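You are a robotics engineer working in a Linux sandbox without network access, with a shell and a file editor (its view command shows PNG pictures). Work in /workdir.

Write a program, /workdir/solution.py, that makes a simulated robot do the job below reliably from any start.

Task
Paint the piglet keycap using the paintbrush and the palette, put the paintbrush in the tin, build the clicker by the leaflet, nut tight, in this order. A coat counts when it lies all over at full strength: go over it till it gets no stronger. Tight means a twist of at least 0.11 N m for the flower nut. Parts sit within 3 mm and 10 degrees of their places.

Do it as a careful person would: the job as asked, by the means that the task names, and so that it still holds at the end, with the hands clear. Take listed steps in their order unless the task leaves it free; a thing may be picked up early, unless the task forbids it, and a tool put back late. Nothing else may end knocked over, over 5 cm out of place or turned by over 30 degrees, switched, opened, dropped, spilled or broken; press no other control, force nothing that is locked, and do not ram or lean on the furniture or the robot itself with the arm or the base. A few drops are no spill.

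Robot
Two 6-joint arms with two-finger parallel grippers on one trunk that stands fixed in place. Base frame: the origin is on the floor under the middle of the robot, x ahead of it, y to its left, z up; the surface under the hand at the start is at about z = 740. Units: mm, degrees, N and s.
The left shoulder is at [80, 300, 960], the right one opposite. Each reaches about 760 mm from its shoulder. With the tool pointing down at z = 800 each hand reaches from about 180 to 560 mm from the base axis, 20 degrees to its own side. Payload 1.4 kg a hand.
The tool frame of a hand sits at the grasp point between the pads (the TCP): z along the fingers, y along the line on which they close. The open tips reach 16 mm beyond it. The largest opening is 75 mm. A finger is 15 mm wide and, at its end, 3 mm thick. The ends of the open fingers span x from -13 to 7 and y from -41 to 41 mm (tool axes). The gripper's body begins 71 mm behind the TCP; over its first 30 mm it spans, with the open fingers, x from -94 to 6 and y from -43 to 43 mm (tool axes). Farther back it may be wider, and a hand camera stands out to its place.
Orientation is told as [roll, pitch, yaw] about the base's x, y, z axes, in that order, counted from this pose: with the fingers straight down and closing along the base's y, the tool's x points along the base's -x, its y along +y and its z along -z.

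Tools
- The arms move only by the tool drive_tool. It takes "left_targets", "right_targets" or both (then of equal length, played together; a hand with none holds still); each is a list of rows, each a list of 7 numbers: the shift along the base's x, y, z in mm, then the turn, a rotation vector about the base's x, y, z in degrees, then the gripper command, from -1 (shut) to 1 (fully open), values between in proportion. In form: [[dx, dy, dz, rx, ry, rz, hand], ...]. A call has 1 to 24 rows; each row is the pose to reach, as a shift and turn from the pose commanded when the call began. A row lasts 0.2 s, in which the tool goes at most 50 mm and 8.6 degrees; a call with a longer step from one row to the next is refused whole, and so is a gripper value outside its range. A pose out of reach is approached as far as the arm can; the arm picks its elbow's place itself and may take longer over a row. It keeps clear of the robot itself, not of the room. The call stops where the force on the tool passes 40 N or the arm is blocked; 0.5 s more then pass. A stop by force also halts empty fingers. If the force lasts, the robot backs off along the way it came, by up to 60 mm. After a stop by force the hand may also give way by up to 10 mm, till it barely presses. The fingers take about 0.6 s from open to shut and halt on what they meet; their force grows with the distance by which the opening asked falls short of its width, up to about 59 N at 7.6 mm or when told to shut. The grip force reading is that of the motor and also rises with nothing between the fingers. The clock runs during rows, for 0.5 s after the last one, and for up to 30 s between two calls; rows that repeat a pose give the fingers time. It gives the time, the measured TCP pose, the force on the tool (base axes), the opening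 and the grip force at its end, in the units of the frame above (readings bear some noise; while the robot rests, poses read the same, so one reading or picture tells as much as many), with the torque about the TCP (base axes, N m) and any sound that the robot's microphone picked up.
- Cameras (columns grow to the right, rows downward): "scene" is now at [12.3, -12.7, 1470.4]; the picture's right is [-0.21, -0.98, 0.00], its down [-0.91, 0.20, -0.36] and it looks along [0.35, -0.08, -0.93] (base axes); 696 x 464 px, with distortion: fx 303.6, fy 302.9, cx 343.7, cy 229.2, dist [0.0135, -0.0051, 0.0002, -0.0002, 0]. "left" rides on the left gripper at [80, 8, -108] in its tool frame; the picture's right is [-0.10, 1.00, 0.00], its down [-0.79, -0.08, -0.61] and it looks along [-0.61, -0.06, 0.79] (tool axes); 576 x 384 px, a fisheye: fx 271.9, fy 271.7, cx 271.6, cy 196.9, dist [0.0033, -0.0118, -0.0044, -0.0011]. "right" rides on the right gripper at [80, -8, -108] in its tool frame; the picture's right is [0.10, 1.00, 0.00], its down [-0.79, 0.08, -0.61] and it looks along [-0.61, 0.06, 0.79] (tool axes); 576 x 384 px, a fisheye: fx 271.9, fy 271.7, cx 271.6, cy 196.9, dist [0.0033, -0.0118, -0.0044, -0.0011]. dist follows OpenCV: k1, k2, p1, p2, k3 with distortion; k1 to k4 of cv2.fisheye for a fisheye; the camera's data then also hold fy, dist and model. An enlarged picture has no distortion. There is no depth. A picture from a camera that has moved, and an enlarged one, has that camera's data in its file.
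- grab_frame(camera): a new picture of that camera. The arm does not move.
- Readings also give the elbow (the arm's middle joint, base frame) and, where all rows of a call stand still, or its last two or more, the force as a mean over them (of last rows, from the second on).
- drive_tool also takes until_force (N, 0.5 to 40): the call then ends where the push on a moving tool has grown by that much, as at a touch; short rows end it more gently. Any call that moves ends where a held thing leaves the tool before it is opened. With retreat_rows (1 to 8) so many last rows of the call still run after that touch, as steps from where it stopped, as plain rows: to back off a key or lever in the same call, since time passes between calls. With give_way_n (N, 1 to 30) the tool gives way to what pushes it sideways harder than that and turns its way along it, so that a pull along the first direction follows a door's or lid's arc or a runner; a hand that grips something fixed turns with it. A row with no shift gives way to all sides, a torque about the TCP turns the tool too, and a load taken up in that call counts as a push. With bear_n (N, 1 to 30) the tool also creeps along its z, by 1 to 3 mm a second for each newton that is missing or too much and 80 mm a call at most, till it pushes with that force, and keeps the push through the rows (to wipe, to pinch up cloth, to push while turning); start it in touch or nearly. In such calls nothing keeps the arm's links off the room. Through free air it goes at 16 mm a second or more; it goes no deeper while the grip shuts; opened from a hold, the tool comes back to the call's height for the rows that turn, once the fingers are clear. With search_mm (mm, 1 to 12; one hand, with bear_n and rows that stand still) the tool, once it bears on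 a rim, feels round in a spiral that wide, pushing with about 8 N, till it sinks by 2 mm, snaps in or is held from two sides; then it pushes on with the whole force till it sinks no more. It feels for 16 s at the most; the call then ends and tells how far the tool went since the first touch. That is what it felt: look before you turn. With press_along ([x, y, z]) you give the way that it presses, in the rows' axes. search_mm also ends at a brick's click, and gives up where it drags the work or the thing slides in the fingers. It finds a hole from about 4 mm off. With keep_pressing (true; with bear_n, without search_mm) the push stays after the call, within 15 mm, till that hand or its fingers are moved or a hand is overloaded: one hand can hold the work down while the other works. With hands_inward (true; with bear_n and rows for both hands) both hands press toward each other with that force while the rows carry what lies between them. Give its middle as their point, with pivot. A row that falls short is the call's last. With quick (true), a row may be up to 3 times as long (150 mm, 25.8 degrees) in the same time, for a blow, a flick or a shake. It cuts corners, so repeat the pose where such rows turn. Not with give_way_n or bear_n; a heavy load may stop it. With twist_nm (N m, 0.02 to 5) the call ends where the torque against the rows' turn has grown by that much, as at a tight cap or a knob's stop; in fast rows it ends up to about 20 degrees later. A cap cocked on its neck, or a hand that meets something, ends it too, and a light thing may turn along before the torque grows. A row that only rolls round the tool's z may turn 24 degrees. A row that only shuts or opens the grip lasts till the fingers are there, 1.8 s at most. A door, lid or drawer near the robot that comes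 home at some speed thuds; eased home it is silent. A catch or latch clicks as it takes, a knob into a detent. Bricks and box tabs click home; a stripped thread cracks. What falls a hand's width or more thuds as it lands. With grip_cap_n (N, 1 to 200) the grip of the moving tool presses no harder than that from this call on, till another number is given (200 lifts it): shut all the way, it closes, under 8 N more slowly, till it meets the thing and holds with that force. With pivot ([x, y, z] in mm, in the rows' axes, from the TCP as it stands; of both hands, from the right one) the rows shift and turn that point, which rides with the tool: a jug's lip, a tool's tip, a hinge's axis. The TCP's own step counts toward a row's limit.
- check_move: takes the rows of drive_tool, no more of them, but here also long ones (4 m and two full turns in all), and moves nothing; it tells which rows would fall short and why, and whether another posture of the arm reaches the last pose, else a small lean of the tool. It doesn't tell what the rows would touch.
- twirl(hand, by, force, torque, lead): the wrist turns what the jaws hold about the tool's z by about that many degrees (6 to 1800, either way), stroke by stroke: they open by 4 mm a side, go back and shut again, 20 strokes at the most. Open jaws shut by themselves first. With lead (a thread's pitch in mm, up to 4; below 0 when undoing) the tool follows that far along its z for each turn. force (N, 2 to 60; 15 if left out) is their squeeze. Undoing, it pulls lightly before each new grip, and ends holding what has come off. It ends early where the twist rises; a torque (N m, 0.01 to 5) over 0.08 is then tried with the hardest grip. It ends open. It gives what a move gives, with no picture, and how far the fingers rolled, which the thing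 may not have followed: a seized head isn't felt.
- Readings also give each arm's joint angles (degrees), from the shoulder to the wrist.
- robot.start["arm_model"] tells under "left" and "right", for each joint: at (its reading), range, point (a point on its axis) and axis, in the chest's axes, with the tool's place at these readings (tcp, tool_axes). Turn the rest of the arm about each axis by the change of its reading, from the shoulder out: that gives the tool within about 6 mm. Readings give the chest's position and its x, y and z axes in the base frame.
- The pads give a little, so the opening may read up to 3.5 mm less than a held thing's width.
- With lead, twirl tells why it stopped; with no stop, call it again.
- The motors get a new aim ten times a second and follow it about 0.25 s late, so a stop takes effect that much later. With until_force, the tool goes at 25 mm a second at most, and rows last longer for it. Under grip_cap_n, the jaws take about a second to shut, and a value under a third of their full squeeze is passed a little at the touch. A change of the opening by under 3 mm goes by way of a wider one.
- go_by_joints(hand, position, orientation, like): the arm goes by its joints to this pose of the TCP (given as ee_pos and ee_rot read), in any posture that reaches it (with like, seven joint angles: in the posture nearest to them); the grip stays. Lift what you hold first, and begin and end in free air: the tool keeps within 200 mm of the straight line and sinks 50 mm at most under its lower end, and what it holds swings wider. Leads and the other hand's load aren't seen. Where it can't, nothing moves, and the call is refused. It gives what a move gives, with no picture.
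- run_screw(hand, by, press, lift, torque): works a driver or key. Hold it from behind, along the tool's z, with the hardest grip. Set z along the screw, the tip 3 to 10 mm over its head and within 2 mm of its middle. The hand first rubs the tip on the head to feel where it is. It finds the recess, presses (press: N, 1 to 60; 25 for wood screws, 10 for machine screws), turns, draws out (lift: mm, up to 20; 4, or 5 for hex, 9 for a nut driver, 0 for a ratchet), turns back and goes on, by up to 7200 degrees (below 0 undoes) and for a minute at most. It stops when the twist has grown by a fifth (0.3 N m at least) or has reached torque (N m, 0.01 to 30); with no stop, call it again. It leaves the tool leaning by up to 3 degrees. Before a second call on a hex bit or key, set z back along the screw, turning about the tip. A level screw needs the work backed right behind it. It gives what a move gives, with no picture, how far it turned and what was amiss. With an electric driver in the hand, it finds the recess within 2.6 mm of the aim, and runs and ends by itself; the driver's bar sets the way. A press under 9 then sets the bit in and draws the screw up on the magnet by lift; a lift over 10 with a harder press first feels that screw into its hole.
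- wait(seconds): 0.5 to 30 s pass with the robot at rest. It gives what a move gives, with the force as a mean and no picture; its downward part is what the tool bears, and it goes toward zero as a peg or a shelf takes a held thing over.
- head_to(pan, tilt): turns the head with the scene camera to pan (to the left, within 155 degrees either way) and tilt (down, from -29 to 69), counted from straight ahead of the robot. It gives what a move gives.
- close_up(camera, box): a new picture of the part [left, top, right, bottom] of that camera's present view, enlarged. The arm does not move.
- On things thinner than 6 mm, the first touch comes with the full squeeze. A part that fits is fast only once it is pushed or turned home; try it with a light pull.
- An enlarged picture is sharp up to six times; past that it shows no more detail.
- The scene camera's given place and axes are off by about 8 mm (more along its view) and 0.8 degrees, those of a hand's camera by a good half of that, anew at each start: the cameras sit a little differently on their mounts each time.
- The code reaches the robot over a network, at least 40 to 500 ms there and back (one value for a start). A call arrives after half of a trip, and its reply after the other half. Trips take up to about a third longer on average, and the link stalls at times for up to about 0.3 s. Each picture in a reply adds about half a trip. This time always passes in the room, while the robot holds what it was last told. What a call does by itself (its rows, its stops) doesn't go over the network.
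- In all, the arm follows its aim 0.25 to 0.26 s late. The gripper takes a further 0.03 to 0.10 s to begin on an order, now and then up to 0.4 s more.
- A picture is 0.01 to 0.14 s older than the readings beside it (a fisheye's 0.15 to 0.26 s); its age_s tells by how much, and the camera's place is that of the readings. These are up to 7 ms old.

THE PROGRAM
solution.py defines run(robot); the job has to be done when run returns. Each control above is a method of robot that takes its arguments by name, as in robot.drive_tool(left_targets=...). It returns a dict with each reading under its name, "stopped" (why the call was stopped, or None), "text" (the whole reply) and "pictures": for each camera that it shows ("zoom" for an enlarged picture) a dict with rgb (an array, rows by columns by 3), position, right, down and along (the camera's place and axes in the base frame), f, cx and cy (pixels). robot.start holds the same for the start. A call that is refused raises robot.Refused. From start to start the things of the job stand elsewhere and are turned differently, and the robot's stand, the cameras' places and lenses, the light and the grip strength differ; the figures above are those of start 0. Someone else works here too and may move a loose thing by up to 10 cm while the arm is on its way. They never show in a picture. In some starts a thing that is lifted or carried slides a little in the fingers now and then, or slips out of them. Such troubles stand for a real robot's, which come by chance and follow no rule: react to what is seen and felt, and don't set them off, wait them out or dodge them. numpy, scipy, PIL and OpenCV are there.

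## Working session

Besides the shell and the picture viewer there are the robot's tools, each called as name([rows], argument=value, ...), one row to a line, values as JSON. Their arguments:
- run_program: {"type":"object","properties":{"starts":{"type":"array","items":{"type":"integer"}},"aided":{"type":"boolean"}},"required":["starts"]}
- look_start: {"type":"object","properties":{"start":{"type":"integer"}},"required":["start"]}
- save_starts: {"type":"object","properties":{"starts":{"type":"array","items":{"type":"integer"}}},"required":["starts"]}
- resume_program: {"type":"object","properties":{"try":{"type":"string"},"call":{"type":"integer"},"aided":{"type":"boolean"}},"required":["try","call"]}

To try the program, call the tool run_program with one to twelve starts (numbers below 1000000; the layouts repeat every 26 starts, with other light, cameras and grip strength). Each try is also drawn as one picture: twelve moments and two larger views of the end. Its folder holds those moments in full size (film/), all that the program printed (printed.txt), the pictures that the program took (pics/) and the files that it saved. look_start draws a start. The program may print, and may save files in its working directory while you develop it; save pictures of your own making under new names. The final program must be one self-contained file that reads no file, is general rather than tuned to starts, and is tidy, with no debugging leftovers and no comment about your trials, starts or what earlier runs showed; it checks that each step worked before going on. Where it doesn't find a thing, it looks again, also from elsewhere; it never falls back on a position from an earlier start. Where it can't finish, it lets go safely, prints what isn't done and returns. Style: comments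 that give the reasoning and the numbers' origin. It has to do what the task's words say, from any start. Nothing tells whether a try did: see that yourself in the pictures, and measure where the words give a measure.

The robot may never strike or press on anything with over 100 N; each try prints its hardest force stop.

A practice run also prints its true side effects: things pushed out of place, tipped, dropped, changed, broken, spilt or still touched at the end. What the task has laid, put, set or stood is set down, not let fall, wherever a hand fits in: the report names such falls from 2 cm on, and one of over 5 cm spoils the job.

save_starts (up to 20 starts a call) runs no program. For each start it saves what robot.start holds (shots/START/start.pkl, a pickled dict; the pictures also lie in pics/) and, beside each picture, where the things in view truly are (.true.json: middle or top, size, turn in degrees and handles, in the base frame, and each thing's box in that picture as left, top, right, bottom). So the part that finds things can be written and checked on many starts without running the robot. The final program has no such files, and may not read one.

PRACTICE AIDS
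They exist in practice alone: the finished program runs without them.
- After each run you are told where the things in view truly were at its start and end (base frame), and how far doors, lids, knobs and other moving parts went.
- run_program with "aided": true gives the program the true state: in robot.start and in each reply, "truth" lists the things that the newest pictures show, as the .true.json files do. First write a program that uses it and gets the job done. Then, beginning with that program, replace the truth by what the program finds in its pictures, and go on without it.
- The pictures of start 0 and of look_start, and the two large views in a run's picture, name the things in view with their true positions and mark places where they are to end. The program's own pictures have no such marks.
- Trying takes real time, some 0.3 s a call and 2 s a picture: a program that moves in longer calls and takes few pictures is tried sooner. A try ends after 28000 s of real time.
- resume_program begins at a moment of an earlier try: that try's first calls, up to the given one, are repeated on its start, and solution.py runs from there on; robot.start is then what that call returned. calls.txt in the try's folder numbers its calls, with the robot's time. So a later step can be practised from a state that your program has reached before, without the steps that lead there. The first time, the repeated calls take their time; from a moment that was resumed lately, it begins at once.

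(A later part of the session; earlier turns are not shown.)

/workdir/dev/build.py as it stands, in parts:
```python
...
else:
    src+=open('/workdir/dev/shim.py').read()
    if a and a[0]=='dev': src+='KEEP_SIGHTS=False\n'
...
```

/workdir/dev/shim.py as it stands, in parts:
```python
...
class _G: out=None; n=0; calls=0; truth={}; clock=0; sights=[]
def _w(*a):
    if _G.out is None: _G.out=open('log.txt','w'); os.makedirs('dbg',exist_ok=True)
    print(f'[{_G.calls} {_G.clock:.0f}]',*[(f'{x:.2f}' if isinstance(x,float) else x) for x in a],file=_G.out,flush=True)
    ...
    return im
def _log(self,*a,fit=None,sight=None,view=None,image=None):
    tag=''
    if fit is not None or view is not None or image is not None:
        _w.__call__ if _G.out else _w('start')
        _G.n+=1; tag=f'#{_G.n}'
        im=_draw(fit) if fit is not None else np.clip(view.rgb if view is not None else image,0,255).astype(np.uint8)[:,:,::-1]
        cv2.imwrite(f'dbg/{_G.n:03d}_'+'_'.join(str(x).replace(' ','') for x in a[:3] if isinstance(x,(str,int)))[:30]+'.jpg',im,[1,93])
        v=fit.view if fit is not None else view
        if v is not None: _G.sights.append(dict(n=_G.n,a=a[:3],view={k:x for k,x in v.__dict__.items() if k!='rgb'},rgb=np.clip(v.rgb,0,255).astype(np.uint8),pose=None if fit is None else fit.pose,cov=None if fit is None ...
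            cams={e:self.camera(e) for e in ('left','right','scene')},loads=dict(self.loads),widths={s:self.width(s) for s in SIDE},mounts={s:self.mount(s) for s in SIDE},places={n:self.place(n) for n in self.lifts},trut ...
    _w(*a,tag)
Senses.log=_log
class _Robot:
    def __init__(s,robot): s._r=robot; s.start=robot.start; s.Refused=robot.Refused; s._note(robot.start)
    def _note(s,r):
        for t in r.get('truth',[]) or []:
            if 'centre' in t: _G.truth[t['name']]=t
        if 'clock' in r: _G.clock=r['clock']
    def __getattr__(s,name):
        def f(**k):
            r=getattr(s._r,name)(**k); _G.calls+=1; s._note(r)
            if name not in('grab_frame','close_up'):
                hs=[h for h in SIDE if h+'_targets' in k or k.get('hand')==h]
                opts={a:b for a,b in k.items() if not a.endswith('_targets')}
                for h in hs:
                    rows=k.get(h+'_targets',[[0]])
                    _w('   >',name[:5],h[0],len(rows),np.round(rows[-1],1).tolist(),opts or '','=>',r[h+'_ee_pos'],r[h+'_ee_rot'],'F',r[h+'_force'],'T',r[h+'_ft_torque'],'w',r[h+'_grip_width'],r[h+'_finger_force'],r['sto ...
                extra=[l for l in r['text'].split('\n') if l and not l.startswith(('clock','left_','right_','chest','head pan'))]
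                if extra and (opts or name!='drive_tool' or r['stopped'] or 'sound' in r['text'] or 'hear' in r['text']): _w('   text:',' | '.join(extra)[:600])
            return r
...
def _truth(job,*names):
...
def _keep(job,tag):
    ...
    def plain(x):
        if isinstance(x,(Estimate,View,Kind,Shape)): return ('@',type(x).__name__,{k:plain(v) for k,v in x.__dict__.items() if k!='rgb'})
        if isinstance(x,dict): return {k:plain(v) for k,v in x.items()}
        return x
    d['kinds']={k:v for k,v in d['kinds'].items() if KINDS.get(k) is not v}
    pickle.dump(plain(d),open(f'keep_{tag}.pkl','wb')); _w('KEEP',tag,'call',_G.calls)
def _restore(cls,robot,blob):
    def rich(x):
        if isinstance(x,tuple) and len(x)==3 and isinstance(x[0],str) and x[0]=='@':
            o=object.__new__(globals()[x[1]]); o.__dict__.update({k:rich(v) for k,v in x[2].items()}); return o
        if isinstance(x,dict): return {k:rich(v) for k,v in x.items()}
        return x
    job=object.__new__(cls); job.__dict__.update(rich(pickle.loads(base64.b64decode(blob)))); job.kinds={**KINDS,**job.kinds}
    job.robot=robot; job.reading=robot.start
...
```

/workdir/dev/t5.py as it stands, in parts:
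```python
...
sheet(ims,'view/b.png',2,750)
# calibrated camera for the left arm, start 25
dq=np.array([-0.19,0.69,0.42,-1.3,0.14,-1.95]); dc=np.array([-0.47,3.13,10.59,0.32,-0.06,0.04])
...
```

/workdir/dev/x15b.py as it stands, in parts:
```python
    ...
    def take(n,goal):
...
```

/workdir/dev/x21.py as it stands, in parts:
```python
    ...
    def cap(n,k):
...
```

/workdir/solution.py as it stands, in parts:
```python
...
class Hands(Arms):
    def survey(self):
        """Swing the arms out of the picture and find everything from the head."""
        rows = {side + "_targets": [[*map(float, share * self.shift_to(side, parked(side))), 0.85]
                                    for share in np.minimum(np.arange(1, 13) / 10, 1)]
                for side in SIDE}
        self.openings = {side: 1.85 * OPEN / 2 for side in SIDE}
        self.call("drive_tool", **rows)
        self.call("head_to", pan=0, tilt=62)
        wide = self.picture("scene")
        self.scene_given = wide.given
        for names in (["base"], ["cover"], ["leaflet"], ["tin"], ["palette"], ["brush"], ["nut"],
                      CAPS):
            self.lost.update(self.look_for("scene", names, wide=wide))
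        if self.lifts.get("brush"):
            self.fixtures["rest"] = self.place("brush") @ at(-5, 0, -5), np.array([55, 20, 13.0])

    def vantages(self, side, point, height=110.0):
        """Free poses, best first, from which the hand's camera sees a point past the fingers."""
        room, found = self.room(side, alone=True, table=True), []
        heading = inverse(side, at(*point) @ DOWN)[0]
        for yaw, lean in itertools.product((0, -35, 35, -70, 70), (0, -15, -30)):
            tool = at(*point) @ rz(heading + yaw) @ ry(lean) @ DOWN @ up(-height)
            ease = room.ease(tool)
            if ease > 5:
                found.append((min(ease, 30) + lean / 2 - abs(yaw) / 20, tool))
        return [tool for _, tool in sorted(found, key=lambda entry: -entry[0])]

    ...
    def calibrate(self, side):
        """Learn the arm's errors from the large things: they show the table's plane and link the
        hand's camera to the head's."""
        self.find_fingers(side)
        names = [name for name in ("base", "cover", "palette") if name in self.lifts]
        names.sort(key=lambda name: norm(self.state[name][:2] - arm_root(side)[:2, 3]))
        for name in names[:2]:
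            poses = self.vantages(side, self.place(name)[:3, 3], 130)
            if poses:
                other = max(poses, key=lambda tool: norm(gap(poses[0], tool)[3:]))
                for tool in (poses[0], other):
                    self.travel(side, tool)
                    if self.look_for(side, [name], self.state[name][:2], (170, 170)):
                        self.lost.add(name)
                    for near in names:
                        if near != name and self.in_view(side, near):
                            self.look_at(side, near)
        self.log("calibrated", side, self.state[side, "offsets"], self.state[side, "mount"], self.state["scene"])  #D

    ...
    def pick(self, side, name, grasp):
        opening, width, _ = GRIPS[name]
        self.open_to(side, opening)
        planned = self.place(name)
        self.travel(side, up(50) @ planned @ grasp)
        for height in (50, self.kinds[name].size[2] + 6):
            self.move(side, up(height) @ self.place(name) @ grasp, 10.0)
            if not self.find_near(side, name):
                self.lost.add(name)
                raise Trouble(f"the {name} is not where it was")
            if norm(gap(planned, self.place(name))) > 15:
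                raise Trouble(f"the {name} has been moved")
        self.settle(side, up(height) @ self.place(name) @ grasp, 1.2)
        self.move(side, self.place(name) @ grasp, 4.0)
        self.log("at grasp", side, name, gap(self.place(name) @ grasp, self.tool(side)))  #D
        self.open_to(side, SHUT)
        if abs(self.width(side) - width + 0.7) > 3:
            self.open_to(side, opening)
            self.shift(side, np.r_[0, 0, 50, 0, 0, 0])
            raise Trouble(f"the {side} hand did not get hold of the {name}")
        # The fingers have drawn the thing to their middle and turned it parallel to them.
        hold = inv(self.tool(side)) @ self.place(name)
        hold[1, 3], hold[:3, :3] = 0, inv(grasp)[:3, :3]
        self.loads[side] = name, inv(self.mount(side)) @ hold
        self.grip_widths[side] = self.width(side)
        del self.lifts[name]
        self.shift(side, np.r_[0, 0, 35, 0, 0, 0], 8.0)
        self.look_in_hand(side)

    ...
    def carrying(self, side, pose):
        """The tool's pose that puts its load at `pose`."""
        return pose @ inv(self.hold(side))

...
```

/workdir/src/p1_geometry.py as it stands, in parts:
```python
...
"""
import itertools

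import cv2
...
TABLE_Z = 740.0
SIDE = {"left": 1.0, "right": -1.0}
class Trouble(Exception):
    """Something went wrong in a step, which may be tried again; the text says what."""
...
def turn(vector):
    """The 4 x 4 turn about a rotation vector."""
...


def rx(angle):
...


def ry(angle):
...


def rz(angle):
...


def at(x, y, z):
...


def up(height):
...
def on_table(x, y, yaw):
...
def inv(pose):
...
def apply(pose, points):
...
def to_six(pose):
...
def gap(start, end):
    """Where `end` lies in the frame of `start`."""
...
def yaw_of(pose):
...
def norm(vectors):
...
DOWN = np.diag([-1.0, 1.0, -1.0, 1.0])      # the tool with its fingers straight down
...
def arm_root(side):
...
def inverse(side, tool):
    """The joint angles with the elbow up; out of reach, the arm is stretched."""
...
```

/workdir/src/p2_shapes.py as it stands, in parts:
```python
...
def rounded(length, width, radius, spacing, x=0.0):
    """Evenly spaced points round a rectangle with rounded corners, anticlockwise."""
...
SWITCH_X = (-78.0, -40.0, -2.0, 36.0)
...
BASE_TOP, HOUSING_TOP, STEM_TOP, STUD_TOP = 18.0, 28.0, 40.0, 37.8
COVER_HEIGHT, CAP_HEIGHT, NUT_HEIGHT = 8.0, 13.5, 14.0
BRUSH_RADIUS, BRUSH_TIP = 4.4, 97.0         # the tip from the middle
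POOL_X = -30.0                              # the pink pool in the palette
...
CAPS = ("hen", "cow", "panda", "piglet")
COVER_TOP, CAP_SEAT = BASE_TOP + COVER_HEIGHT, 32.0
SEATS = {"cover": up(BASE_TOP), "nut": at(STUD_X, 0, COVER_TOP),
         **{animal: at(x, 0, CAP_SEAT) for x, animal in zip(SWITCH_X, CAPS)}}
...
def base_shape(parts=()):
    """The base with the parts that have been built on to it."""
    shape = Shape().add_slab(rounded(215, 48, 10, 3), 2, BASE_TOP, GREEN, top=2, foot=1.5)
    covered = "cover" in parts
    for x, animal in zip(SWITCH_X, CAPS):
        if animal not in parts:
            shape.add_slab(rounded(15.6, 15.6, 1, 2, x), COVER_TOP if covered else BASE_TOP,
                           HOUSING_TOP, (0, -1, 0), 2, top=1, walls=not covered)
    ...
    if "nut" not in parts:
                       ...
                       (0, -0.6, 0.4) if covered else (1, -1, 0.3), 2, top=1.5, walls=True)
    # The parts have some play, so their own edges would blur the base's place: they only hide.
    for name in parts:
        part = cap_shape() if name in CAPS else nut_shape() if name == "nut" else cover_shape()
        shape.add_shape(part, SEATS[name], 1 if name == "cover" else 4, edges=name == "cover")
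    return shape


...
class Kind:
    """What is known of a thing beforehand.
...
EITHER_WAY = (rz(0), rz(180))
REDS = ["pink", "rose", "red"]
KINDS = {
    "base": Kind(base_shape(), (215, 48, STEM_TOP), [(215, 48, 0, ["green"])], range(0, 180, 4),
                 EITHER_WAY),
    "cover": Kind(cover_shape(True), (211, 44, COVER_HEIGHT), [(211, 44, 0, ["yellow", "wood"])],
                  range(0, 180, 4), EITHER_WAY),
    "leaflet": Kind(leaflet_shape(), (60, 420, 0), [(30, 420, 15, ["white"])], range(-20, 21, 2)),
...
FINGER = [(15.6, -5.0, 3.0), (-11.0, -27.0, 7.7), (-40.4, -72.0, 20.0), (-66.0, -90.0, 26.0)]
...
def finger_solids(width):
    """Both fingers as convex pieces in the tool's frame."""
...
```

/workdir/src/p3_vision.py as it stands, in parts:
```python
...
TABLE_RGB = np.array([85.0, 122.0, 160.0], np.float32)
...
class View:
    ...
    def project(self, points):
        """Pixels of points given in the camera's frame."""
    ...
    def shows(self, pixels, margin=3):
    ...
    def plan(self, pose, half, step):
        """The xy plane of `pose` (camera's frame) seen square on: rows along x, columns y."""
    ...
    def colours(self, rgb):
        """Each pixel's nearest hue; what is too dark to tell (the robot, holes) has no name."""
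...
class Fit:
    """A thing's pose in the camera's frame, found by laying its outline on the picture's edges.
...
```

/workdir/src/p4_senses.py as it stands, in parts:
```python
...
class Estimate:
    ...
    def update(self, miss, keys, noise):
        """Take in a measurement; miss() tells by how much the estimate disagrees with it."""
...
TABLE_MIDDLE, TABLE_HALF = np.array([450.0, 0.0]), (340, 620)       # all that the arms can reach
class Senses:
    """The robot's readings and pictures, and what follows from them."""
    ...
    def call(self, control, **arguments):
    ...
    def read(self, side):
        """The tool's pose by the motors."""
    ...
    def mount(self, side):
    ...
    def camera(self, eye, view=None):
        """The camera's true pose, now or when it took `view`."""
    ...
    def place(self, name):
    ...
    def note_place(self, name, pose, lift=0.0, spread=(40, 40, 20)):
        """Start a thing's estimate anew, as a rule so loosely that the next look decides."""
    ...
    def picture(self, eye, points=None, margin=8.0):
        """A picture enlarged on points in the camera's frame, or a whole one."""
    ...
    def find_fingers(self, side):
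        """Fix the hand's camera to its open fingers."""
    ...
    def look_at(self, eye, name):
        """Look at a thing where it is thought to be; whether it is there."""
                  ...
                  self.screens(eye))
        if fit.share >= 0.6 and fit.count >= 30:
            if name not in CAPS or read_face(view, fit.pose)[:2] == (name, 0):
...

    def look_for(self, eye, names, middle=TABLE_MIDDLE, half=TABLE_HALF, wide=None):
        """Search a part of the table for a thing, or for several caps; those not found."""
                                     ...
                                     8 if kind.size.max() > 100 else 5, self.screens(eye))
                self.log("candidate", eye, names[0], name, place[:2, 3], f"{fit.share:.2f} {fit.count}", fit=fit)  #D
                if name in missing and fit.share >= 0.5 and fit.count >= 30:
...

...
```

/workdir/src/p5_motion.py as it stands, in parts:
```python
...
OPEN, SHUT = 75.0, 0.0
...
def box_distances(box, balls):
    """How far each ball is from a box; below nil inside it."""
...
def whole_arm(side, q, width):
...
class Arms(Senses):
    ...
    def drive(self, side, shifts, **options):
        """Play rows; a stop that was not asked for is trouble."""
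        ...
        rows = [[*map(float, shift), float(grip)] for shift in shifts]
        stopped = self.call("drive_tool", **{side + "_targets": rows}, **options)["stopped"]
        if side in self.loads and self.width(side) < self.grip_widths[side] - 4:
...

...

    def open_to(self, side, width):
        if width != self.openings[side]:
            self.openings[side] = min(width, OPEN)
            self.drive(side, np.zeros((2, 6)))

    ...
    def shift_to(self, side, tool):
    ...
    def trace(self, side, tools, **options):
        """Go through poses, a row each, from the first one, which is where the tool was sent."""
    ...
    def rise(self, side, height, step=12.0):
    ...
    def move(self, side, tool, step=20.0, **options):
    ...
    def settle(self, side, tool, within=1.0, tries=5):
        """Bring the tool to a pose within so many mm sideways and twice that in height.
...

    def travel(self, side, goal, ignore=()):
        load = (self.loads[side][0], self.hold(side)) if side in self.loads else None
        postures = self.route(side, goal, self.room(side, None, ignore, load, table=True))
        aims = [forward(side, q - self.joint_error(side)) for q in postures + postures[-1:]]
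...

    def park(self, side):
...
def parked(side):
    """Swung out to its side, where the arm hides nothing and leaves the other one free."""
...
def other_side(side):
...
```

View /workdir/view/a.png

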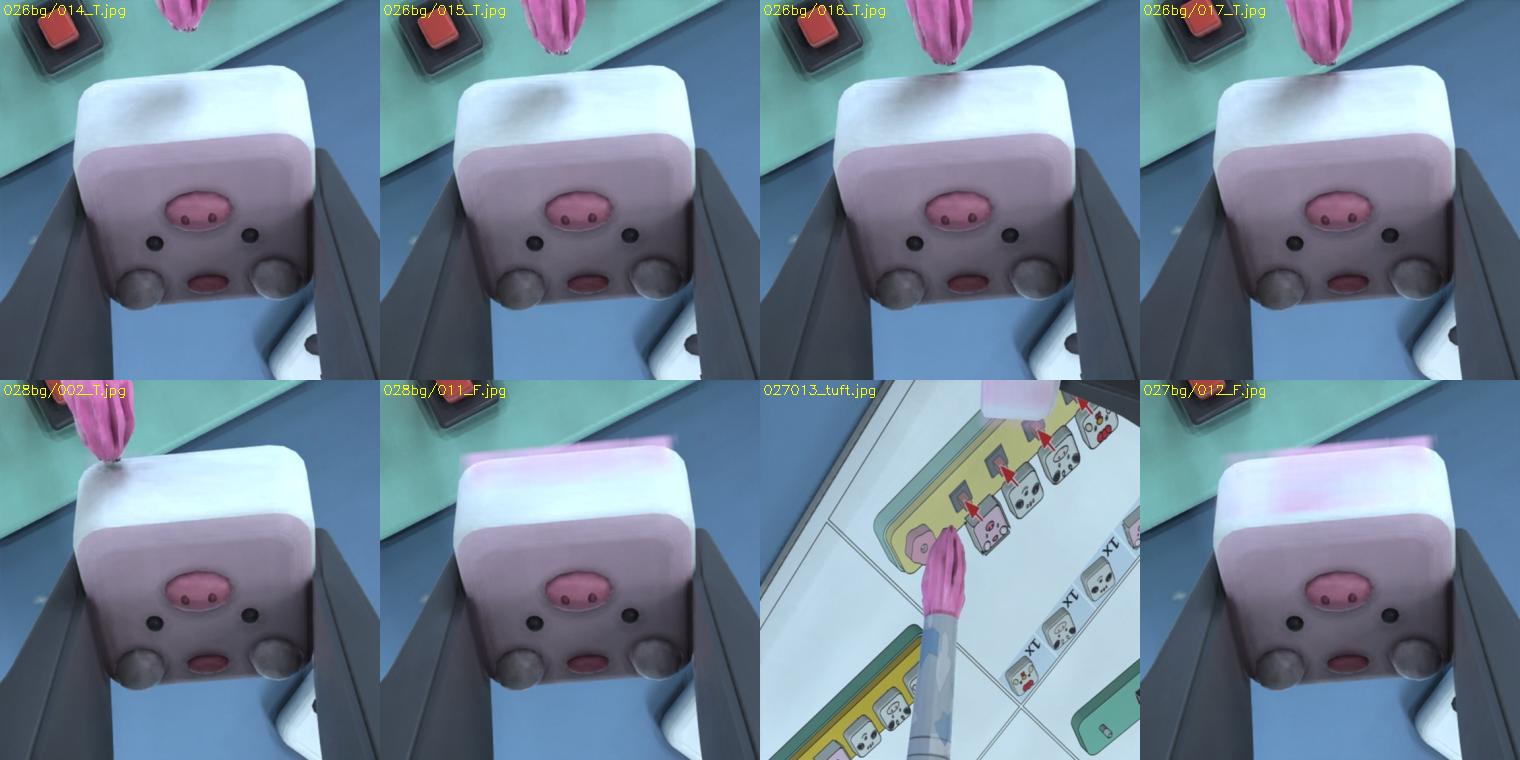

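```bash
cd /workdir && cp -r src src_old1 && cat > src/p6_handling.py <<'EOF'


# ---------------------------------------------------------------------------------------------
# Finding, picking up and setting down
# ---------------------------------------------------------------------------------------------

class Grasp(NamedTuple):
    """A way to hold a thing, in its frame: the tool's axis goes through (x, 0, height), and the
    lowest corner of the 13 mm wide fingertips lies at the height `tip`."""

    width: float
    height: float
    tip: float
    x: float = 0
    yaw: float = 0
    lean: float = 0

    @property
    def opening(self):
        return self.width + 18

    @property
    def drawback(self):
        """In mm of ease. Leaning the tool adds reach, but upright and in the middle is surest."""
        return abs(self.lean) / 5 + abs(self.x) / 20

    @functools.cache
    def pose(self):
        slant = np.radians(self.lean)
        beyond = (self.height - self.tip - 6.5 * abs(np.sin(slant))) / np.cos(slant)
        return (at(self.x, 0, self.height) @ rz(self.yaw) @ ry(self.lean) @ DOWN
                @ at(-0.6, 0, beyond - FINGER[0][0]))


def grasps(width, height, tip, xs=(0,), yaws=(0, 180), leans=(0, -15, 15, -30, 30)):
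    return [Grasp(width, height, tip, *way) for way in itertools.product(xs, yaws, leans)]


QUARTERS = (0, 90, 180, 270)
GRASPS = {
    # The base is taken by its walls or, where there is no room for that, by a switch's housing.
    "base": grasps(48, 12, 7, (0, -25, 25)) + grasps(15.6, 24, 20, SWITCH_X[1:], QUARTERS),
    "cover": grasps(44, 4.5, 1, (17, -21, 55, -59, 85, -90), leans=(0, -15, 15, -30, 30, -45)),
    "nut": grasps(25.5, 9, 3, yaws=range(0, 360, 36)),
    "brush": grasps(8.5, BRUSH_RADIUS, 0.8),
    **{animal: grasps(29, 7, 2, yaws=QUARTERS) for animal in CAPS},
}
RELAY_COST = 12.0       # the ease that is worth laying a thing down and taking it anew


def best_shared(first, second):
    """The highest sum of two scores for the same hand and grasp, and these."""
    return max(((first[key] + second[key], key) for key in first if key in second),
               default=(-np.inf, None))


def stretch(side, tool):
    """In mm of ease: a stretched arm jumps farther when its joints come unstuck."""
    return max(0, 90 - inverse(side, tool)[2]) / 5


class Hands(Arms):

    def __init__(self, robot):
        super().__init__(robot)
        self.grasps = {}        # hand: how it took its load
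        self.table_top = None

    def survey(self):
        """Swing the arms out of the picture and find everything from the head."""
        rows = {side + "_targets": [[*map(float, share * self.shift_to(side, parked(side))), 0.85]
                                    for share in np.minimum(np.arange(1, 13) / 10, 1)]
                for side in SIDE}
        self.openings = {side: 1.85 * OPEN / 2 for side in SIDE}
        self.call("drive_tool", **rows)
        self.call("head_to", pan=0, tilt=62)
        wide = self.picture("scene")
        self.scene_given = wide.given
        for names in (["base"], ["cover"], ["leaflet"], ["tin"], ["palette"], ["brush"], ["nut"],
                      CAPS):
            self.lost.update(self.look_for("scene", names, wide=wide))
        if self.lifts.get("brush"):
            self.fixtures["rest"] = self.place("brush") @ at(-5, 0, -5), np.array([55, 20, 13.0])
        self.table_top = self.find_table(wide)

    def find_table(self, wide):
        """Points on the table, 25 mm or more from its edge; all between them is table too."""
        rgb, points = wide.plan(inv(self.camera("scene")) @ at(*TABLE_MIDDLE, TABLE_Z),
                                TABLE_HALF, 5)
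        inner = cv2.erode((wide.colours(rgb) == "table").astype(np.uint8), np.ones((11, 11)))
        patches = cv2.connectedComponents(inner)[1]
        largest = np.bincount(patches[inner > 0], minlength=2).argmax()
        things = [apply(self.place(name), self.kinds[name].corners()) for name in self.lifts]
        points = np.vstack([points[patches == largest] + (*TABLE_MIDDLE, 0), *things])
        return cv2.convexHull(points[:, :2].astype(np.float32))[:, 0]

    def vantages(self, side, point, height=110.0):
        """Free poses, best first, from which the hand's camera sees a point past the fingers."""
        room, found = self.room(side, alone=True, table=True), []
        heading = inverse(side, at(*point) @ DOWN)[0]
        for yaw, lean in itertools.product((0, -35, 35, -70, 70), (0, -15, -30)):
            tool = at(*point) @ rz(heading + yaw) @ ry(lean) @ DOWN @ up(-height)
            ease = room.ease(tool)
            if ease > 5:
                found.append((min(ease, 30) + lean / 2 - abs(yaw) / 20, tool))
        return [tool for _, tool in sorted(found, key=lambda entry: -entry[0])]

    def calibrate(self, side):
        """Learn the arm's errors from the large things: they show the table's plane and link the
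        hand's camera to the head's."""
        self.find_fingers(side)
        names = [name for name in ("base", "cover", "palette") if name in self.lifts]
        names.sort(key=lambda name: norm(self.state[name][:2] - arm_root(side)[:2, 3]))
        for name in names[:2]:
            poses = self.vantages(side, self.place(name)[:3, 3], 130)
            if poses:
                other = max(poses, key=lambda tool: norm(gap(poses[0], tool)[3:]))
                for tool in (poses[0], other):
                    self.travel(side, tool)
                    if self.look_for(side, [name], self.state[name][:2], (170, 170)):
                        self.lost.add(name)
                    else:
                        self.lost.discard(name)
                    for near in names:
                        if near != name and self.in_view(side, near):
                            self.look_at(side, near)
        self.park(side)
        self.log("calibrated", side, self.state[side, "offsets"], self.state[side, "mount"], self.state["scene"])  #D

    def in_view(self, eye, name):
        corners = apply(inv(self.camera(eye)) @ self.place(name), self.kinds[name].corners())
        return self.lenses[eye].shows(self.lenses[eye].project(corners)).mean() > 0.7

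    def locate(self, name):
        """If a thing is lost, search for it from the head, and then from either hand."""
        if name not in self.lost:
            return
        for side in SIDE:
            self.park(side)
        missing = self.look_for("scene", [name])
        for y, x in itertools.product((120, -120, 340, -340), (310, 480)):
            side = "left" if y > 0 else "right"
            for tool in self.vantages(side, (x, y, TABLE_Z), 130)[:1] if missing else ():
                self.park(other_side(side))
                self.travel(side, tool)
                missing = self.look_for(side, [name], np.array([x, y]), (170, 170))
        if missing:
            raise Trouble(f"the {name} is nowhere to be seen")
        self.lost.remove(name)

    def confirm(self, side, name):
        """Look at a thing with a hand's camera before acting on its place."""
        before = self.place(name)
        if not self.look_at(side, name) and self.look_for(side, [name], before[:2, 3], (140, 140)):
            self.lost.add(name)
            raise Trouble(f"the {name} is not where it was")
        if norm(gap(before, self.place(name))) > 15:
            raise Trouble(f"the {name} has been moved")

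    def approach(self, side, tool):
        """Travel, after sending the other arm away if it is near."""
        other = other_side(side)
        if norm(self.tool(other)[:2, 3] - tool[:2, 3]) < 350:
            self.park(other)
        self.travel(side, tool)

    def grip(self, side, name, grasp):
        """Come down on a thing, looking at it on the way, and shut the fingers on it."""
        def tool(height):
            return up(height) @ self.place(name) @ grasp.pose()

        close = self.kinds[name].size[2] - grasp.tip + 8
        self.open_to(side, grasp.opening)
        self.approach(side, tool(max(close, 50)))
        self.confirm(side, name)
        self.move(side, tool(close), 10.0)
        self.confirm(side, name)
        self.settle(side, tool(close), 1.2)
        self.move(side, tool(0), 4.0)
        self.log("at grasp", side, name, tuple(grasp), gap(tool(0), self.tool(side)))  #D
        self.open_to(side, SHUT)
        if abs(self.width(side) - grasp.width + 0.7) > 3:       # the pads give by 0.7 mm
            raise Trouble(f"the {side} hand did not get hold of the {name}")

    def pick(self, side, name, grasp):
        self.grip(side, name, grasp)
        # The fingers have drawn the thing to their middle and turned it parallel to them.
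        hold = inv(self.tool(side)) @ self.place(name)
        hold[1, 3], hold[:3, :3] = 0, inv(grasp.pose())[:3, :3]
        self.loads[side], self.grasps[side] = (name, inv(self.mount(side)) @ hold), grasp
        self.grip_widths[side] = self.width(side)
        del self.lifts[name]
        self.rise(side, 35, 8.0)
        self.look_in_hand(side)

    def look_in_hand(self, side):
        """Measure how the load sits in the fingers, where it may have slid or turned."""
        name, guess = self.loads[side]
        kind, screens = self.kinds[name], self.screens(side, False)
        view = self.picture(side, apply(guess, kind.corners()), 14)
        # A round rod does not show its roll.
        spread = np.array([2, 2, 2, 0.01 if name == "brush" else 3, 3, 3])
        fit = Fit(view, kind.shape, guess, spread, 3, screens)
        if fit.share < 0.6:
            turns = kind.others if name == "nut" else [turn(inv(self.hold(side))[:3, 1] * angle)
                                                       for angle in (0, -12, 12)]
            slide = inv(self.hold(side))[:3, 0]
            fit = max([fit] + [Fit(view, kind.shape, guess @ at(*(x * slide)) @ turned,
                                   3 * spread, 5, screens)
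                               for x in (0, -6, 6) for turned in turns], key=lambda fit: fit.share)
        self.log("in hand", side, name, f"{fit.share:.2f} {fit.count}", gap(guess, fit.pose), np.sqrt(np.diag(fit.covariance)), to_six(inv(DOWN) @ self.mount(side) @ fit.pose), fit=fit)  #D
        if fit.share >= 0.5:
            self.loads[side] = name, fit.pose
        return fit.share >= 0.5

    def carrying(self, side, pose):
        """The tool's pose that puts its load at `pose`."""
        return pose @ inv(self.hold(side))

    def load_pose(self, side):
        return self.tool(side) @ self.hold(side)

    def easiest(self, side, choices, ignore=()):
        """Of (drawback, pose) choices for a load, the one that the arm comes down to best."""
        room, best = self.room(side, self.grasps[side].opening, ignore, alone=True), (-np.inf, None)
        for drawback, pose in choices:
            tool = self.carrying(side, pose)
            if 20 - drawback > best[0]:
                ease = room.ease(tool, up(30) @ tool)
                score = min(ease, 20) - drawback - stretch(side, tool)
                if ease > 0 and score > best[0]:
                    best = score, pose
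        if best[1] is None:
            raise Trouble(f"the {side} hand cannot take the {self.loads[side][0]} to its place")
        self.log("easiest", side, best[0], to_six(best[1]))  #D
        return best[1]

    def release(self, side):
        del self.loads[side]
        self.open_to(side, self.grasps[side].opening)
        self.rise(side, 35)

    def put_down(self, side, pose):
        name, _ = self.loads[side]
        self.approach(side, self.carrying(side, up(15) @ pose))
        self.look_in_hand(side)
        self.settle(side, self.carrying(side, up(15) @ pose), 3)
        self.move(side, self.carrying(side, up(-1) @ pose), 4.0)
        self.note_place(name, self.load_pose(side), 0.0, (1.5, 1.5, 3))
        self.release(side)
        self.confirm(side, name)

    def put_aside(self, side):
        name, _ = self.loads[side]
        here = self.load_pose(side)
        spots = self.free_spots(name, here[:2, 3], yaw_of(here) + np.r_[0, -45, 45], 25)
        self.put_down(side, self.easiest(side, [(rank / 30, spot) for rank, spot
                                                in enumerate(itertools.islice(spots, 900))]))

    def free_spots(self, name, near, yaws, margin):
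        """Places on the table, nearest to `near` first, with `margin` round the thing."""
        boxes, table = self.boxes((name,)), Delaunay(self.table_top)
        length, width, _ = self.kinds[name].size
        outline = np.vstack([rounded(length, width, 1, 15), (0, 0, 0)]) + (0, 0, 5)
        grid = np.mgrid[240:560:20, -360:460:20].reshape(2, -1).T
        for (x, y), yaw in itertools.product(grid[norm(grid - near).argsort()], yaws):
            points = apply(on_table(x, y, yaw), outline)
            balls = np.c_[points, np.full(len(points), margin)]
            if (all(box_distances(box, balls).min() > 0 for box in boxes)
                    and table.find_simplex(points[:, :2]).min() >= 0):
                yield on_table(x, y, yaw)

    def grasp_scores(self, name, pose, keys=None, ignore=()):
        """For each hand and grasp that can hold a thing at `pose`: how well."""
        scores, rooms = {}, {}
        for side, grasp in itertools.product(SIDE, GRASPS[name]) if keys is None else keys:
            if (side, grasp.width) not in rooms:
                rooms[side, grasp.width] = self.room(side, grasp.opening, (name, *ignore),
                                                     alone=True)
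            tool = pose @ grasp.pose()
            ease = rooms[side, grasp.width].ease(tool, up(45) @ tool)
            if ease > 0 and pose[2, 3] + grasp.tip > TABLE_Z:
                scores[side, grasp] = min(ease, 15) - grasp.drawback - stretch(side, tool)
        return scores

    def relay_spot(self, name, here, wanted):
        """Where a thing is best laid so that it can be taken as wanted: score, spot and grasp."""
        keys = [key for scores in (here, wanted) for key in sorted(scores, key=scores.get)[-6:]]
        best = (-np.inf, None, None)
        spots = self.free_spots(name, self.state[name][:2], range(0, 360, 30), 25)
        for spot in itertools.islice(spots, 2500):
            there = {key: min(score + key[1].drawback - 12, 0)
                     for key, score in self.grasp_scores(name, spot, keys).items()}
            (first, key), (second, _) = best_shared(here, there), best_shared(there, wanted)
            if first + second > best[0]:
                best = first + second, spot, key
            if best[0] > max(here.values()) + max(wanted.values()) - 2:
                break
        return best

    def fetch(self, name, wanted):
        """Have a thing in one of the hands and grasps that are scored in `wanted`; the hand.

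        If none of them suits the way it lies or is held, it is first laid elsewhere.
        """
        held = {(side, self.grasps[side]): 0 for side in self.loads if self.loads[side][0] == name}
        for side, _ in held.keys() & wanted.keys():
            return side
        if not held:
            self.locate(name)
        here = held or {key: score for keys in (None, wanted) for key, score in
                        self.grasp_scores(name, self.place(name), keys).items()
                        if key[0] not in self.loads}
        if not here or not wanted:
            raise Trouble(f"the {name} or its place is out of reach")
        score, key = best_shared(here, wanted)
        if score < max(here.values()) + max(wanted.values()) - RELAY_COST:
            other, spot, first = self.relay_spot(name, here, wanted)
            self.log("relay", name, score, other, None if spot is None else to_six(spot), first)  #D
            if other - RELAY_COST > score:
                if not held:
                    self.pick(first[0], name, first[1])
                self.put_down(first[0], spot)
                _, key = best_shared(self.grasp_scores(name, self.place(name), wanted), wanted)
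        if key is None:
            raise Trouble(f"no grasp takes the {name} to its place")
        self.pick(key[0], name, key[1])
        return key[0]
EOF
cat > src/p7_painting.py <<'EOF'


# ---------------------------------------------------------------------------------------------
# Painting. The piglet's top is printed, so its four white walls take the paint. The left hand
# holds the cap up with one wall toward its own camera, which watches the coat grow.
# ---------------------------------------------------------------------------------------------

PAINTER, HOLDER = "right", "left"
# The brush is held like a pen, with its tip in the hand's picture. On its rest the fingers can
# reach round it; on the table they cannot.
PEN_GRASPS = {(PAINTER, Grasp(8.5, BRUSH_RADIUS, tip, 12, 180, 28)): -tip for tip in (-6.5, 0.8)}
WALL = at(-14.5, 0, CAP_HEIGHT / 2) @ ry(-90)       # x up the wall, y along it, z out of it
# The cap's pose, and the brush's roll on its wall, that leave the joints of both arms most room.
EASEL, BRUSH_ROLL = at(324, 65, 880) @ turn((-20, 35, 77)), 83.0
STAND_OFF = np.array([0.0, 0.0, 30.0])              # from here the brush casts no colour
# The coat grows patch by patch, in two rows of four. It is measured as the rise of ln(red/green),
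# which goes in steps of 0.02 up to 0.09 and then leaps to 0.17 at full strength.
PATCH_XS, PATCH_YS, FULL_COAT = (-3.3, 3.8), (-10.3, -3.5, 3.3, 9.6), 0.125
TUFT_END_X = -1.5       # where the tuft seems to end on the wall when it reaches both rows
TIN_FLOOR = 4.0


def pointing(tip, heading, dip):
    """The brush with its tip at `tip`, pointing along `heading` and down by `dip`."""
    return at(*tip) @ rz(heading) @ ry(dip) @ at(-BRUSH_TIP, 0, -BRUSH_RADIUS)


def is_wet(view, rgb):
    """Which pixels have the strong pink of the loaded tuft."""
    log = (np.log(rgb + 4) - np.log(TABLE_RGB + 4)) / view.saturation
    return (log[..., 0] - log[..., 1] > 0.65) & (log[..., 2] - log[..., 1] > 0.05)


class Painter(Hands):

    def __init__(self, robot):
        super().__init__(robot)
        self.bare_walls = set(QUARTERS)     # each by the yaw of the grasp that shows it
        self.bare_tint = None
        self.dip_height = 2.0               # the pool's floor is at about 6

    def dip(self):
        """Stir the tuft in the pink pool, and see that it has taken up paint."""
        def tool(height):
            return self.carrying(PAINTER, at(*apply(self.place("palette"), (POOL_X, 0, height)))
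                                 @ slant)

        self.locate("palette")
        pool = at(*apply(self.place("palette"), (POOL_X, 0, 0)))
        slant = inv(pool) @ self.easiest(
            PAINTER, [(abs(dip - 50) / 3 + abs(heading) / 40, pool @ pointing((0, 0, 0), heading, dip))
                      for dip in (50, 35, 65) for heading in range(-180, 180, 15)], ("palette",))
        self.travel(PAINTER, tool(35))
        self.confirm(PAINTER, "palette")
        self.look_in_hand(PAINTER)
        self.settle(PAINTER, tool(20), 2)
        self.move(PAINTER, tool(self.dip_height), 4.0)
        self.drive(PAINTER, [(5 * np.sin(angle), 5 * np.cos(angle) - 5, 0, 0, 0, 0)
                             for angle in np.linspace(0, 4 * np.pi, 13)])
        self.log("dipped at", apply(inv(self.place("palette")) @ self.load_pose(PAINTER), (BRUSH_TIP, 0, BRUSH_RADIUS)))  #D
        self.rise(PAINTER, 50)

    def wall(self):
        """The wall that is being painted, in the frame of the holding hand's camera."""
        return self.loads[HOLDER][1] @ rz(self.grasps[HOLDER].yaw) @ WALL

    def brushing(self, tip):
        """The tool's pose that puts the brush square to the wall, its tip at `tip` there."""
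        return self.carrying(PAINTER, self.camera(HOLDER) @ self.wall()
                             @ pointing(tip, BRUSH_ROLL, 90))

    def brush_along(self, path):
        self.trace(PAINTER, [self.brushing(tip) for tip in path])

    def wall_picture(self):
        return self.picture(HOLDER, apply(self.loads[HOLDER][1], KINDS["piglet"].corners()), 10)

    def tints(self):
        """ln(red/green) of the wall's patches; the paint lies 1.2 mm thick."""
        view = self.wall_picture()
        rgb, points = view.plan(self.wall() @ up(1.2), (7, 14), 0.2)
        tint = np.log((rgb[..., 0] * view.table[0] / TABLE_RGB[0] + 1)
                      / (rgb[..., 1] * view.table[1] / TABLE_RGB[1] + 1))
        self.log("wall", np.median((rgb * view.table / TABLE_RGB).reshape(-1, 3), 0), view=view)  #D
        return np.array([[tint[(np.abs(points[..., :2] - (x, y)) < 1).all(-1)].mean()
                          for y in PATCH_YS] for x in PATCH_XS])

    def tuft_end(self):
        """Where the tuft seems to end on the wall, or None if there is no paint on it."""
        view = self.wall_picture()
        rgb, points = view.plan(self.wall(), (24, 14), 0.25)
        # Farther up lies the cap's top with the pink snout.
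        wet = (is_wet(view, rgb) & (points[..., 0] < 12)).astype(np.uint8)
        patches = cv2.connectedComponents(cv2.morphologyEx(wet, cv2.MORPH_OPEN, np.ones((7, 7))))[1]
        sizes = np.bincount(patches.ravel(), minlength=2)[1:]
        self.log("tuft", sizes.max(), image=np.where((patches == sizes.argmax() + 1)[..., None], rgb * (0.6, 1, 0.6), rgb)[::-1])  #D
        if sizes.max() < 300:       # 20 square mm
            return None
        tuft = points[patches == sizes.argmax() + 1]
        end = tuft[:, 0].max()
        return np.array([end, np.median(tuft[tuft[:, 0] > end - 3, 1])])

    def take_aim(self):
        """The place to send the tip to so that it presses lightly on the wall's middle.

        Half a stroke shows how the arms' errors and the joints' friction add up.
        """
        aim = np.array([2.0, 0.0, -6.0])
        for _ in range(4):
            half = [STAND_OFF] + [aim + step for step in (
                (0, -10, 22), (0, -10, 14), (0, -10, 7), (0, -10, 0), (0, -10, 0), (0, -3, 0),
                (0, 3, 0), (0, 3, 0))]
            self.brush_along(half)
            tip = apply(inv(self.camera(HOLDER) @ self.wall()) @ self.load_pose(PAINTER),
                        (BRUSH_TIP, 0, BRUSH_RADIUS))
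            seen = self.tuft_end()
            self.brush_along([half[-1], aim + (0, 3, 15), STAND_OFF, STAND_OFF])
            self.log("aim", aim, "tip", tip, "seen", seen)  #D
            if seen is None:
                self.dip_height = max(self.dip_height - 2, -4)
                raise Trouble("no paint is to be seen on the brush")
            # In the air the tip trails by up to 3 mm; a lag of 7 mm is a push of about 2 N.
            better = np.array([aim[0] + np.clip(TUFT_END_X - seen[0], -5, 5), tip[1] - seen[1],
                               max(tip[2] - 7, -14)])
            aim, change = better, np.abs(better - aim)
            if (change < (1.2, 3, 2)).all():
                break
        return aim

    def stroke_both_ways(self, aim):
        """Two strokes, each from within the wall out over one of its ends."""
        path = [STAND_OFF, aim + (0, -10, 18)]
        for way in (1, -1):
            path += [aim + (0, way * y, z) for y, z in (
                (-10, 8), (-10, 0), (-10, 0), (-3, 0), (4, 0), (11, 0), (18, 0), (20, 0), (20, 14),
                (10, 16))]
        self.brush_along(path + [STAND_OFF, STAND_OFF])

    def paint_wall(self):
        self.fetch("piglet", {(HOLDER, Grasp(29, 7, 2, 0, yaw, -15)): 0 for yaw in self.bare_walls})
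        self.fetch("brush", PEN_GRASPS)
        self.make_way(HOLDER)
        self.dip()
        yaw = self.grasps[HOLDER].yaw
        self.travel(HOLDER, self.carrying(HOLDER, EASEL @ rz(-yaw)))
        self.look_in_hand(HOLDER)
        self.travel(PAINTER, self.brushing(2 * STAND_OFF))
        self.look_in_hand(PAINTER)
        self.move(PAINTER, self.brushing(STAND_OFF), 8.0)
        if self.bare_tint is None:
            self.bare_tint = self.tints().mean()
        aim, strongest, idle = self.take_aim(), np.zeros((2, 4)), 0
        while idle < 3:
            for _ in range(2):
                self.stroke_both_ways(aim)
            coat = self.tints() - self.bare_tint
            gain, strongest = (coat - strongest).max(), np.maximum(strongest, coat)
            idle = 0 if gain > 0.015 else idle + 1
            self.log("coat", yaw, aim, *np.round(1000 * coat).astype(int), idle)  #D
            if coat.min() > FULL_COAT and gain < 0.03:
                self.bare_walls.remove(yaw)
                break
            # Lean toward the row that lags.
            lower, upper = np.minimum(coat, FULL_COAT).mean(1)
            if abs(lower - upper) > 0.012:
                aim[0] += 1.5 * np.sign(lower - upper)
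            elif idle:
                aim[2] -= 2
        self.brush_along([STAND_OFF * share for share in (1, 1.5, 2, 2.5, 2.5)])
        if yaw in self.bare_walls:
            self.dip_height = max(self.dip_height - 1, -4)
            raise Trouble("the coat has stopped short of full strength")

    def make_way(self, side):
        """Keep the cap out of the way between the palette and the wall."""
        if self.tool(side)[1, 3] < 160:
            self.travel(side, at(320, 230, 860) @ DOWN)

    def lay_brush_in_tin(self):
        self.fetch("brush", PEN_GRASPS)
        self.locate("tin")
        self.look_in_hand(PAINTER)
        # The tin is 242 by 62 mm inside, and the round brush may be rolled any way.
        choices = []
        for x, yaw, roll in itertools.product((0, -12, 12), (0, -6, 6, 180, 174, 186),
                                              (0, -15, 15, -30, 30)):
            pose = (self.place("tin") @ at(x, 0, TIN_FLOOR + BRUSH_RADIUS) @ rz(yaw) @ rx(roll)
                    @ up(-BRUSH_RADIUS))
            fingers = apply(self.carrying(PAINTER, pose), np.vstack(finger_solids(26)))
            lift = max(0, TABLE_Z + TIN_FLOOR + 1 - fingers[:, 2].min())
            choices.append((abs(x) / 6 + 3 * (yaw % 180 != 0) + abs(roll) / 5, up(lift) @ pose))
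        bed = inv(self.place("tin")) @ self.easiest(PAINTER, choices, ("tin",))
        self.approach(PAINTER, self.carrying(PAINTER, up(40) @ self.place("tin") @ bed))
        self.confirm(PAINTER, "tin")
        self.look_in_hand(PAINTER)
        self.settle(PAINTER, self.carrying(PAINTER, up(22) @ self.place("tin") @ bed), 2)
        self.move(PAINTER, self.carrying(PAINTER, self.place("tin") @ bed), 4.0)
        self.release(PAINTER)
        self.park(PAINTER)
        if not self.brush_is_in_tin():
            self.lost.add("brush")
            raise Trouble("the brush is not in the tin")

    def brush_is_in_tin(self):
        """Whether most of the red handle, 150 mm long, shows within the tin."""
        tin = inv(self.camera("scene")) @ self.place("tin")
        view = self.picture("scene", apply(tin, KINDS["tin"].corners()))
        rgb, _ = view.plan(tin @ up(TIN_FLOOR + BRUSH_RADIUS), (122, 32), 1.0)
        length = np.isin(view.colours(rgb), REDS).any(1).sum()
        self.log("in tin", length, image=rgb)  #D
        return length > 100
EOF
cat > src/p8_building.py <<'EOF'


# ---------------------------------------------------------------------------------------------
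# Building the clicker. The left hand, on whose side the parts lie, puts them on.
# ---------------------------------------------------------------------------------------------

BUILDER = "left"
NUT_GRASP = Grasp(25.5, 9, 6.5)     # high on the nut, so that the fingertips never rub on the cover
# The other hand takes the base at its far end and leans away from the stud.
STEADYING = [Grasp(48, 12, 6, -85, yaw, lean * way) for yaw, way in ((0, -1), (180, 1))
             for lean in (0, 15, 30)]
NUT_RESTS = 33.0        # where the nut drops to on the stud before its thread takes
NUT_PITCH = 1.0
# The task asks for 0.11 N m, and the joints' friction adds up to 0.1 to the reading.
TIGHT = 0.3
NUT_SQUEEZE = 20.0      # N; the fingers slip on the nut before they can strip its thread


def clicker_kind(parts):
    return Kind(base_shape(parts), (215, 48, 48), [(211, 44, 0, ["yellow", "wood", "green"])],
                range(0, 180, 4), EITHER_WAY)


class Builder(Painter):

    def __init__(self, robot):
        super().__init__(robot)
        self.parts = []         # what is on the base

    def add_part(self, name):
        self.parts.append(name)
        self.kinds["base"] = clicker_kind(self.parts)

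    def seat_scores(self, name, base):
        """The grasps with which a part can be put on the base."""
        # The fingers must shut across the base, and their sloping backs clear the next cap.
        keys = [(BUILDER, grasp) for grasp in GRASPS[name]
                if name not in CAPS or (grasp.yaw % 180 == 0 and grasp.lean <= 0)]
        scores = self.grasp_scores(name, base @ SEATS[name], keys, ("base",))
        if name != "nut":
            return scores
        # The nut may go on turned any way.
        return {(BUILDER, other): score for (_, grasp), score
                in sorted(scores.items(), key=lambda item: item[1])
                for other in GRASPS[name] if other.lean == grasp.lean}

    def nut_plan(self, base):
        """How the nut is best turned: a score, the hand, the tool's yaws at the start and end of
        a stroke, and the grasp by which the other hand steadies the base."""
        stud, best = at(*apply(base, SEATS["nut"][:3, 3])), (-np.inf, None, 0, 0, None)
        holds = self.grasp_scores("base", base, itertools.product(SIDE, STEADYING))
        for (helper, grasp), score in sorted(holds.items(), key=lambda item: -item[1]):
            if score + 4 < best[0]:
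                break
            side = other_side(helper)
            room = self.room(side, NUT_GRASP.opening, ("base", "nut"), alone=True)
            room.other_arm = whole_arm(helper, inverse(helper, base @ grasp.pose()), grasp.width)
            yaws = inverse(side, stud @ DOWN)[0] + np.arange(100, -101, -10)
            free = [room.ease(stud @ rz(yaw) @ NUT_GRASP.pose()) > 6 for yaw in yaws]
            run = max(([yaw for yaw, _ in run] for is_free, run in itertools.groupby(
                zip(yaws, free), key=lambda pair: pair[1]) if is_free), key=len, default=[0])
            sweep = min(run[0] - run[-1], 160)      # as much as one call can turn
            middle = (run[0] + run[-1]) / 2
            if sweep >= 40:
                best = max(best, (min(score + 4, (sweep - 60) / 5), side, middle + sweep / 2,
                                  middle - sweep / 2, grasp), key=lambda plan: plan[0])
        return best

    def site_score(self, base, least=-np.inf):
        """How well the rest of the clicker can be built at `base`, if better than `least`."""
        score = np.inf
        for name in ("hen", "piglet", "cover", "nut"):
            if score > least:
                score = min(score, self.nut_plan(base)[0] if name == "nut" else
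                            max(self.seat_scores(name, base).values(), default=-np.inf))
        return score

    def site_base(self):
        """Move the base if the hands have too little room or reach to build on it where it is."""
        self.locate("base")
        if "base" in self.lifts:
            stay = self.site_score(self.place("base")) + 4
            here = self.grasp_scores("base", self.place("base"))
        else:
            stay = -np.inf
            here = {(side, self.grasps[side]): 0 for side in self.loads}
        if self.parts:      # the cover hides the housings
            here = {key: score for key, score in here.items() if key[1].tip < BASE_TOP}
        best, top = (stay, None, None), max(here.values(), default=0)
        spots = self.free_spots("base", (360, 70), range(0, 360, 15), 20)
        for spot in itertools.islice(spots, 900):
            if best[0] >= 8:
                break
            score = self.site_score(spot, best[0])
            if score > best[0]:
                there = self.grasp_scores("base", spot)
                carry = best_shared(here, there)[0] - top
                score = min(score, max(carry, 3))      # a relay is worse than any fair site
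                if score > best[0] and there:
                    best = score, spot, there
        self.log("site", stay, best[0], None if best[1] is None else to_six(best[1]))  #D
        _, spot, there = best
        if spot is not None:
            self.put_down(self.fetch("base", {key: score for key, score in there.items()
                                              if not self.parts or key[1].tip < BASE_TOP}), spot)

    def seat(self, name, height):
        """A part's place on the base, raised to `height` above the base's underside."""
        return self.place("base") @ up(height - SEATS[name][2, 3]) @ SEATS[name]

    def bring(self, name, height):
        """Hold a part at `height` over its seat, after looking past it at the base.

        Gives the tool's pose as a function of the part's height.
        """
        def tool(height, aside=0):
            return self.carrying(BUILDER, self.seat(name, height) @ at(0, aside, 0) @ spin)

        self.locate("base")
        if self.site_score(self.place("base")) == -np.inf:
            for side in list(self.loads):
                self.put_aside(side)
            self.site_base()
        self.fetch(name, self.seat_scores(name, self.place("base")))
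        spin = np.eye(4)
        if name == "nut":
            seat = self.seat(name, height)
            spin = inv(seat) @ self.easiest(
                BUILDER, [(abs(inverse(BUILDER, self.carrying(BUILDER, seat @ rz(yaw)))[5]) / 20,
                           seat @ rz(yaw)) for yaw in range(0, 360, 15)], ("base",))
        # The cover hides the base from straight above.
        room = self.room(BUILDER, None, ("base",), (name, self.hold(BUILDER)), alone=True)
        asides = [aside for aside in (45, -45) if name == "cover"
                  and room.ease(tool(height + 14, aside)) > 0]
        for aside in asides or (0,):
            self.approach(BUILDER, tool(height + 14, aside))
            self.confirm(BUILDER, "base")
        self.move(BUILDER, tool(height + 7))
        self.look_in_hand(BUILDER)
        if name != "cover":
            self.confirm(BUILDER, "base")
        self.settle(BUILDER, tool(height), 0.6)
        self.log("hover", name, gap(self.seat(name, 0), self.load_pose(BUILDER)), truth=(name, "base"))  #D
        return tool

    def part_height(self):
        """How high the part in the hand is above the base's underside."""
        self.look_in_hand(BUILDER)
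        self.log("height", gap(self.seat(self.loads[BUILDER][0], 0), self.load_pose(BUILDER)), truth=(self.loads[BUILDER][0], "base"))  #D
        return self.load_pose(BUILDER)[2, 3] - TABLE_Z

    def find_part(self, side, name, guess):
        """The pose of a part that should be near `guess` on the base, or None."""
        kind, guess = KINDS[name], inv(self.camera(side)) @ guess
        view = self.picture(side, apply(guess, kind.corners()), 12)
        turns = kind.others if name == "nut" else [rz(0)]
        fit = max((Fit(view, kind.shape, guess @ turned, (4, 4, 4, 1, 1, 20), 4,
                       self.screens(side, False)) for turned in turns), key=lambda fit: fit.share)
        self.log("part", side, name, f"{fit.share:.2f} {fit.count}", gap(guess, fit.pose), fit=fit, truth=(name, "base"))  #D
        return self.camera(side, view) @ fit.pose if fit.share >= 0.45 else None

    def leave(self, name, height):
        """Let go of a part, and see that it stays on its seat at `height`."""
        self.release(BUILDER)
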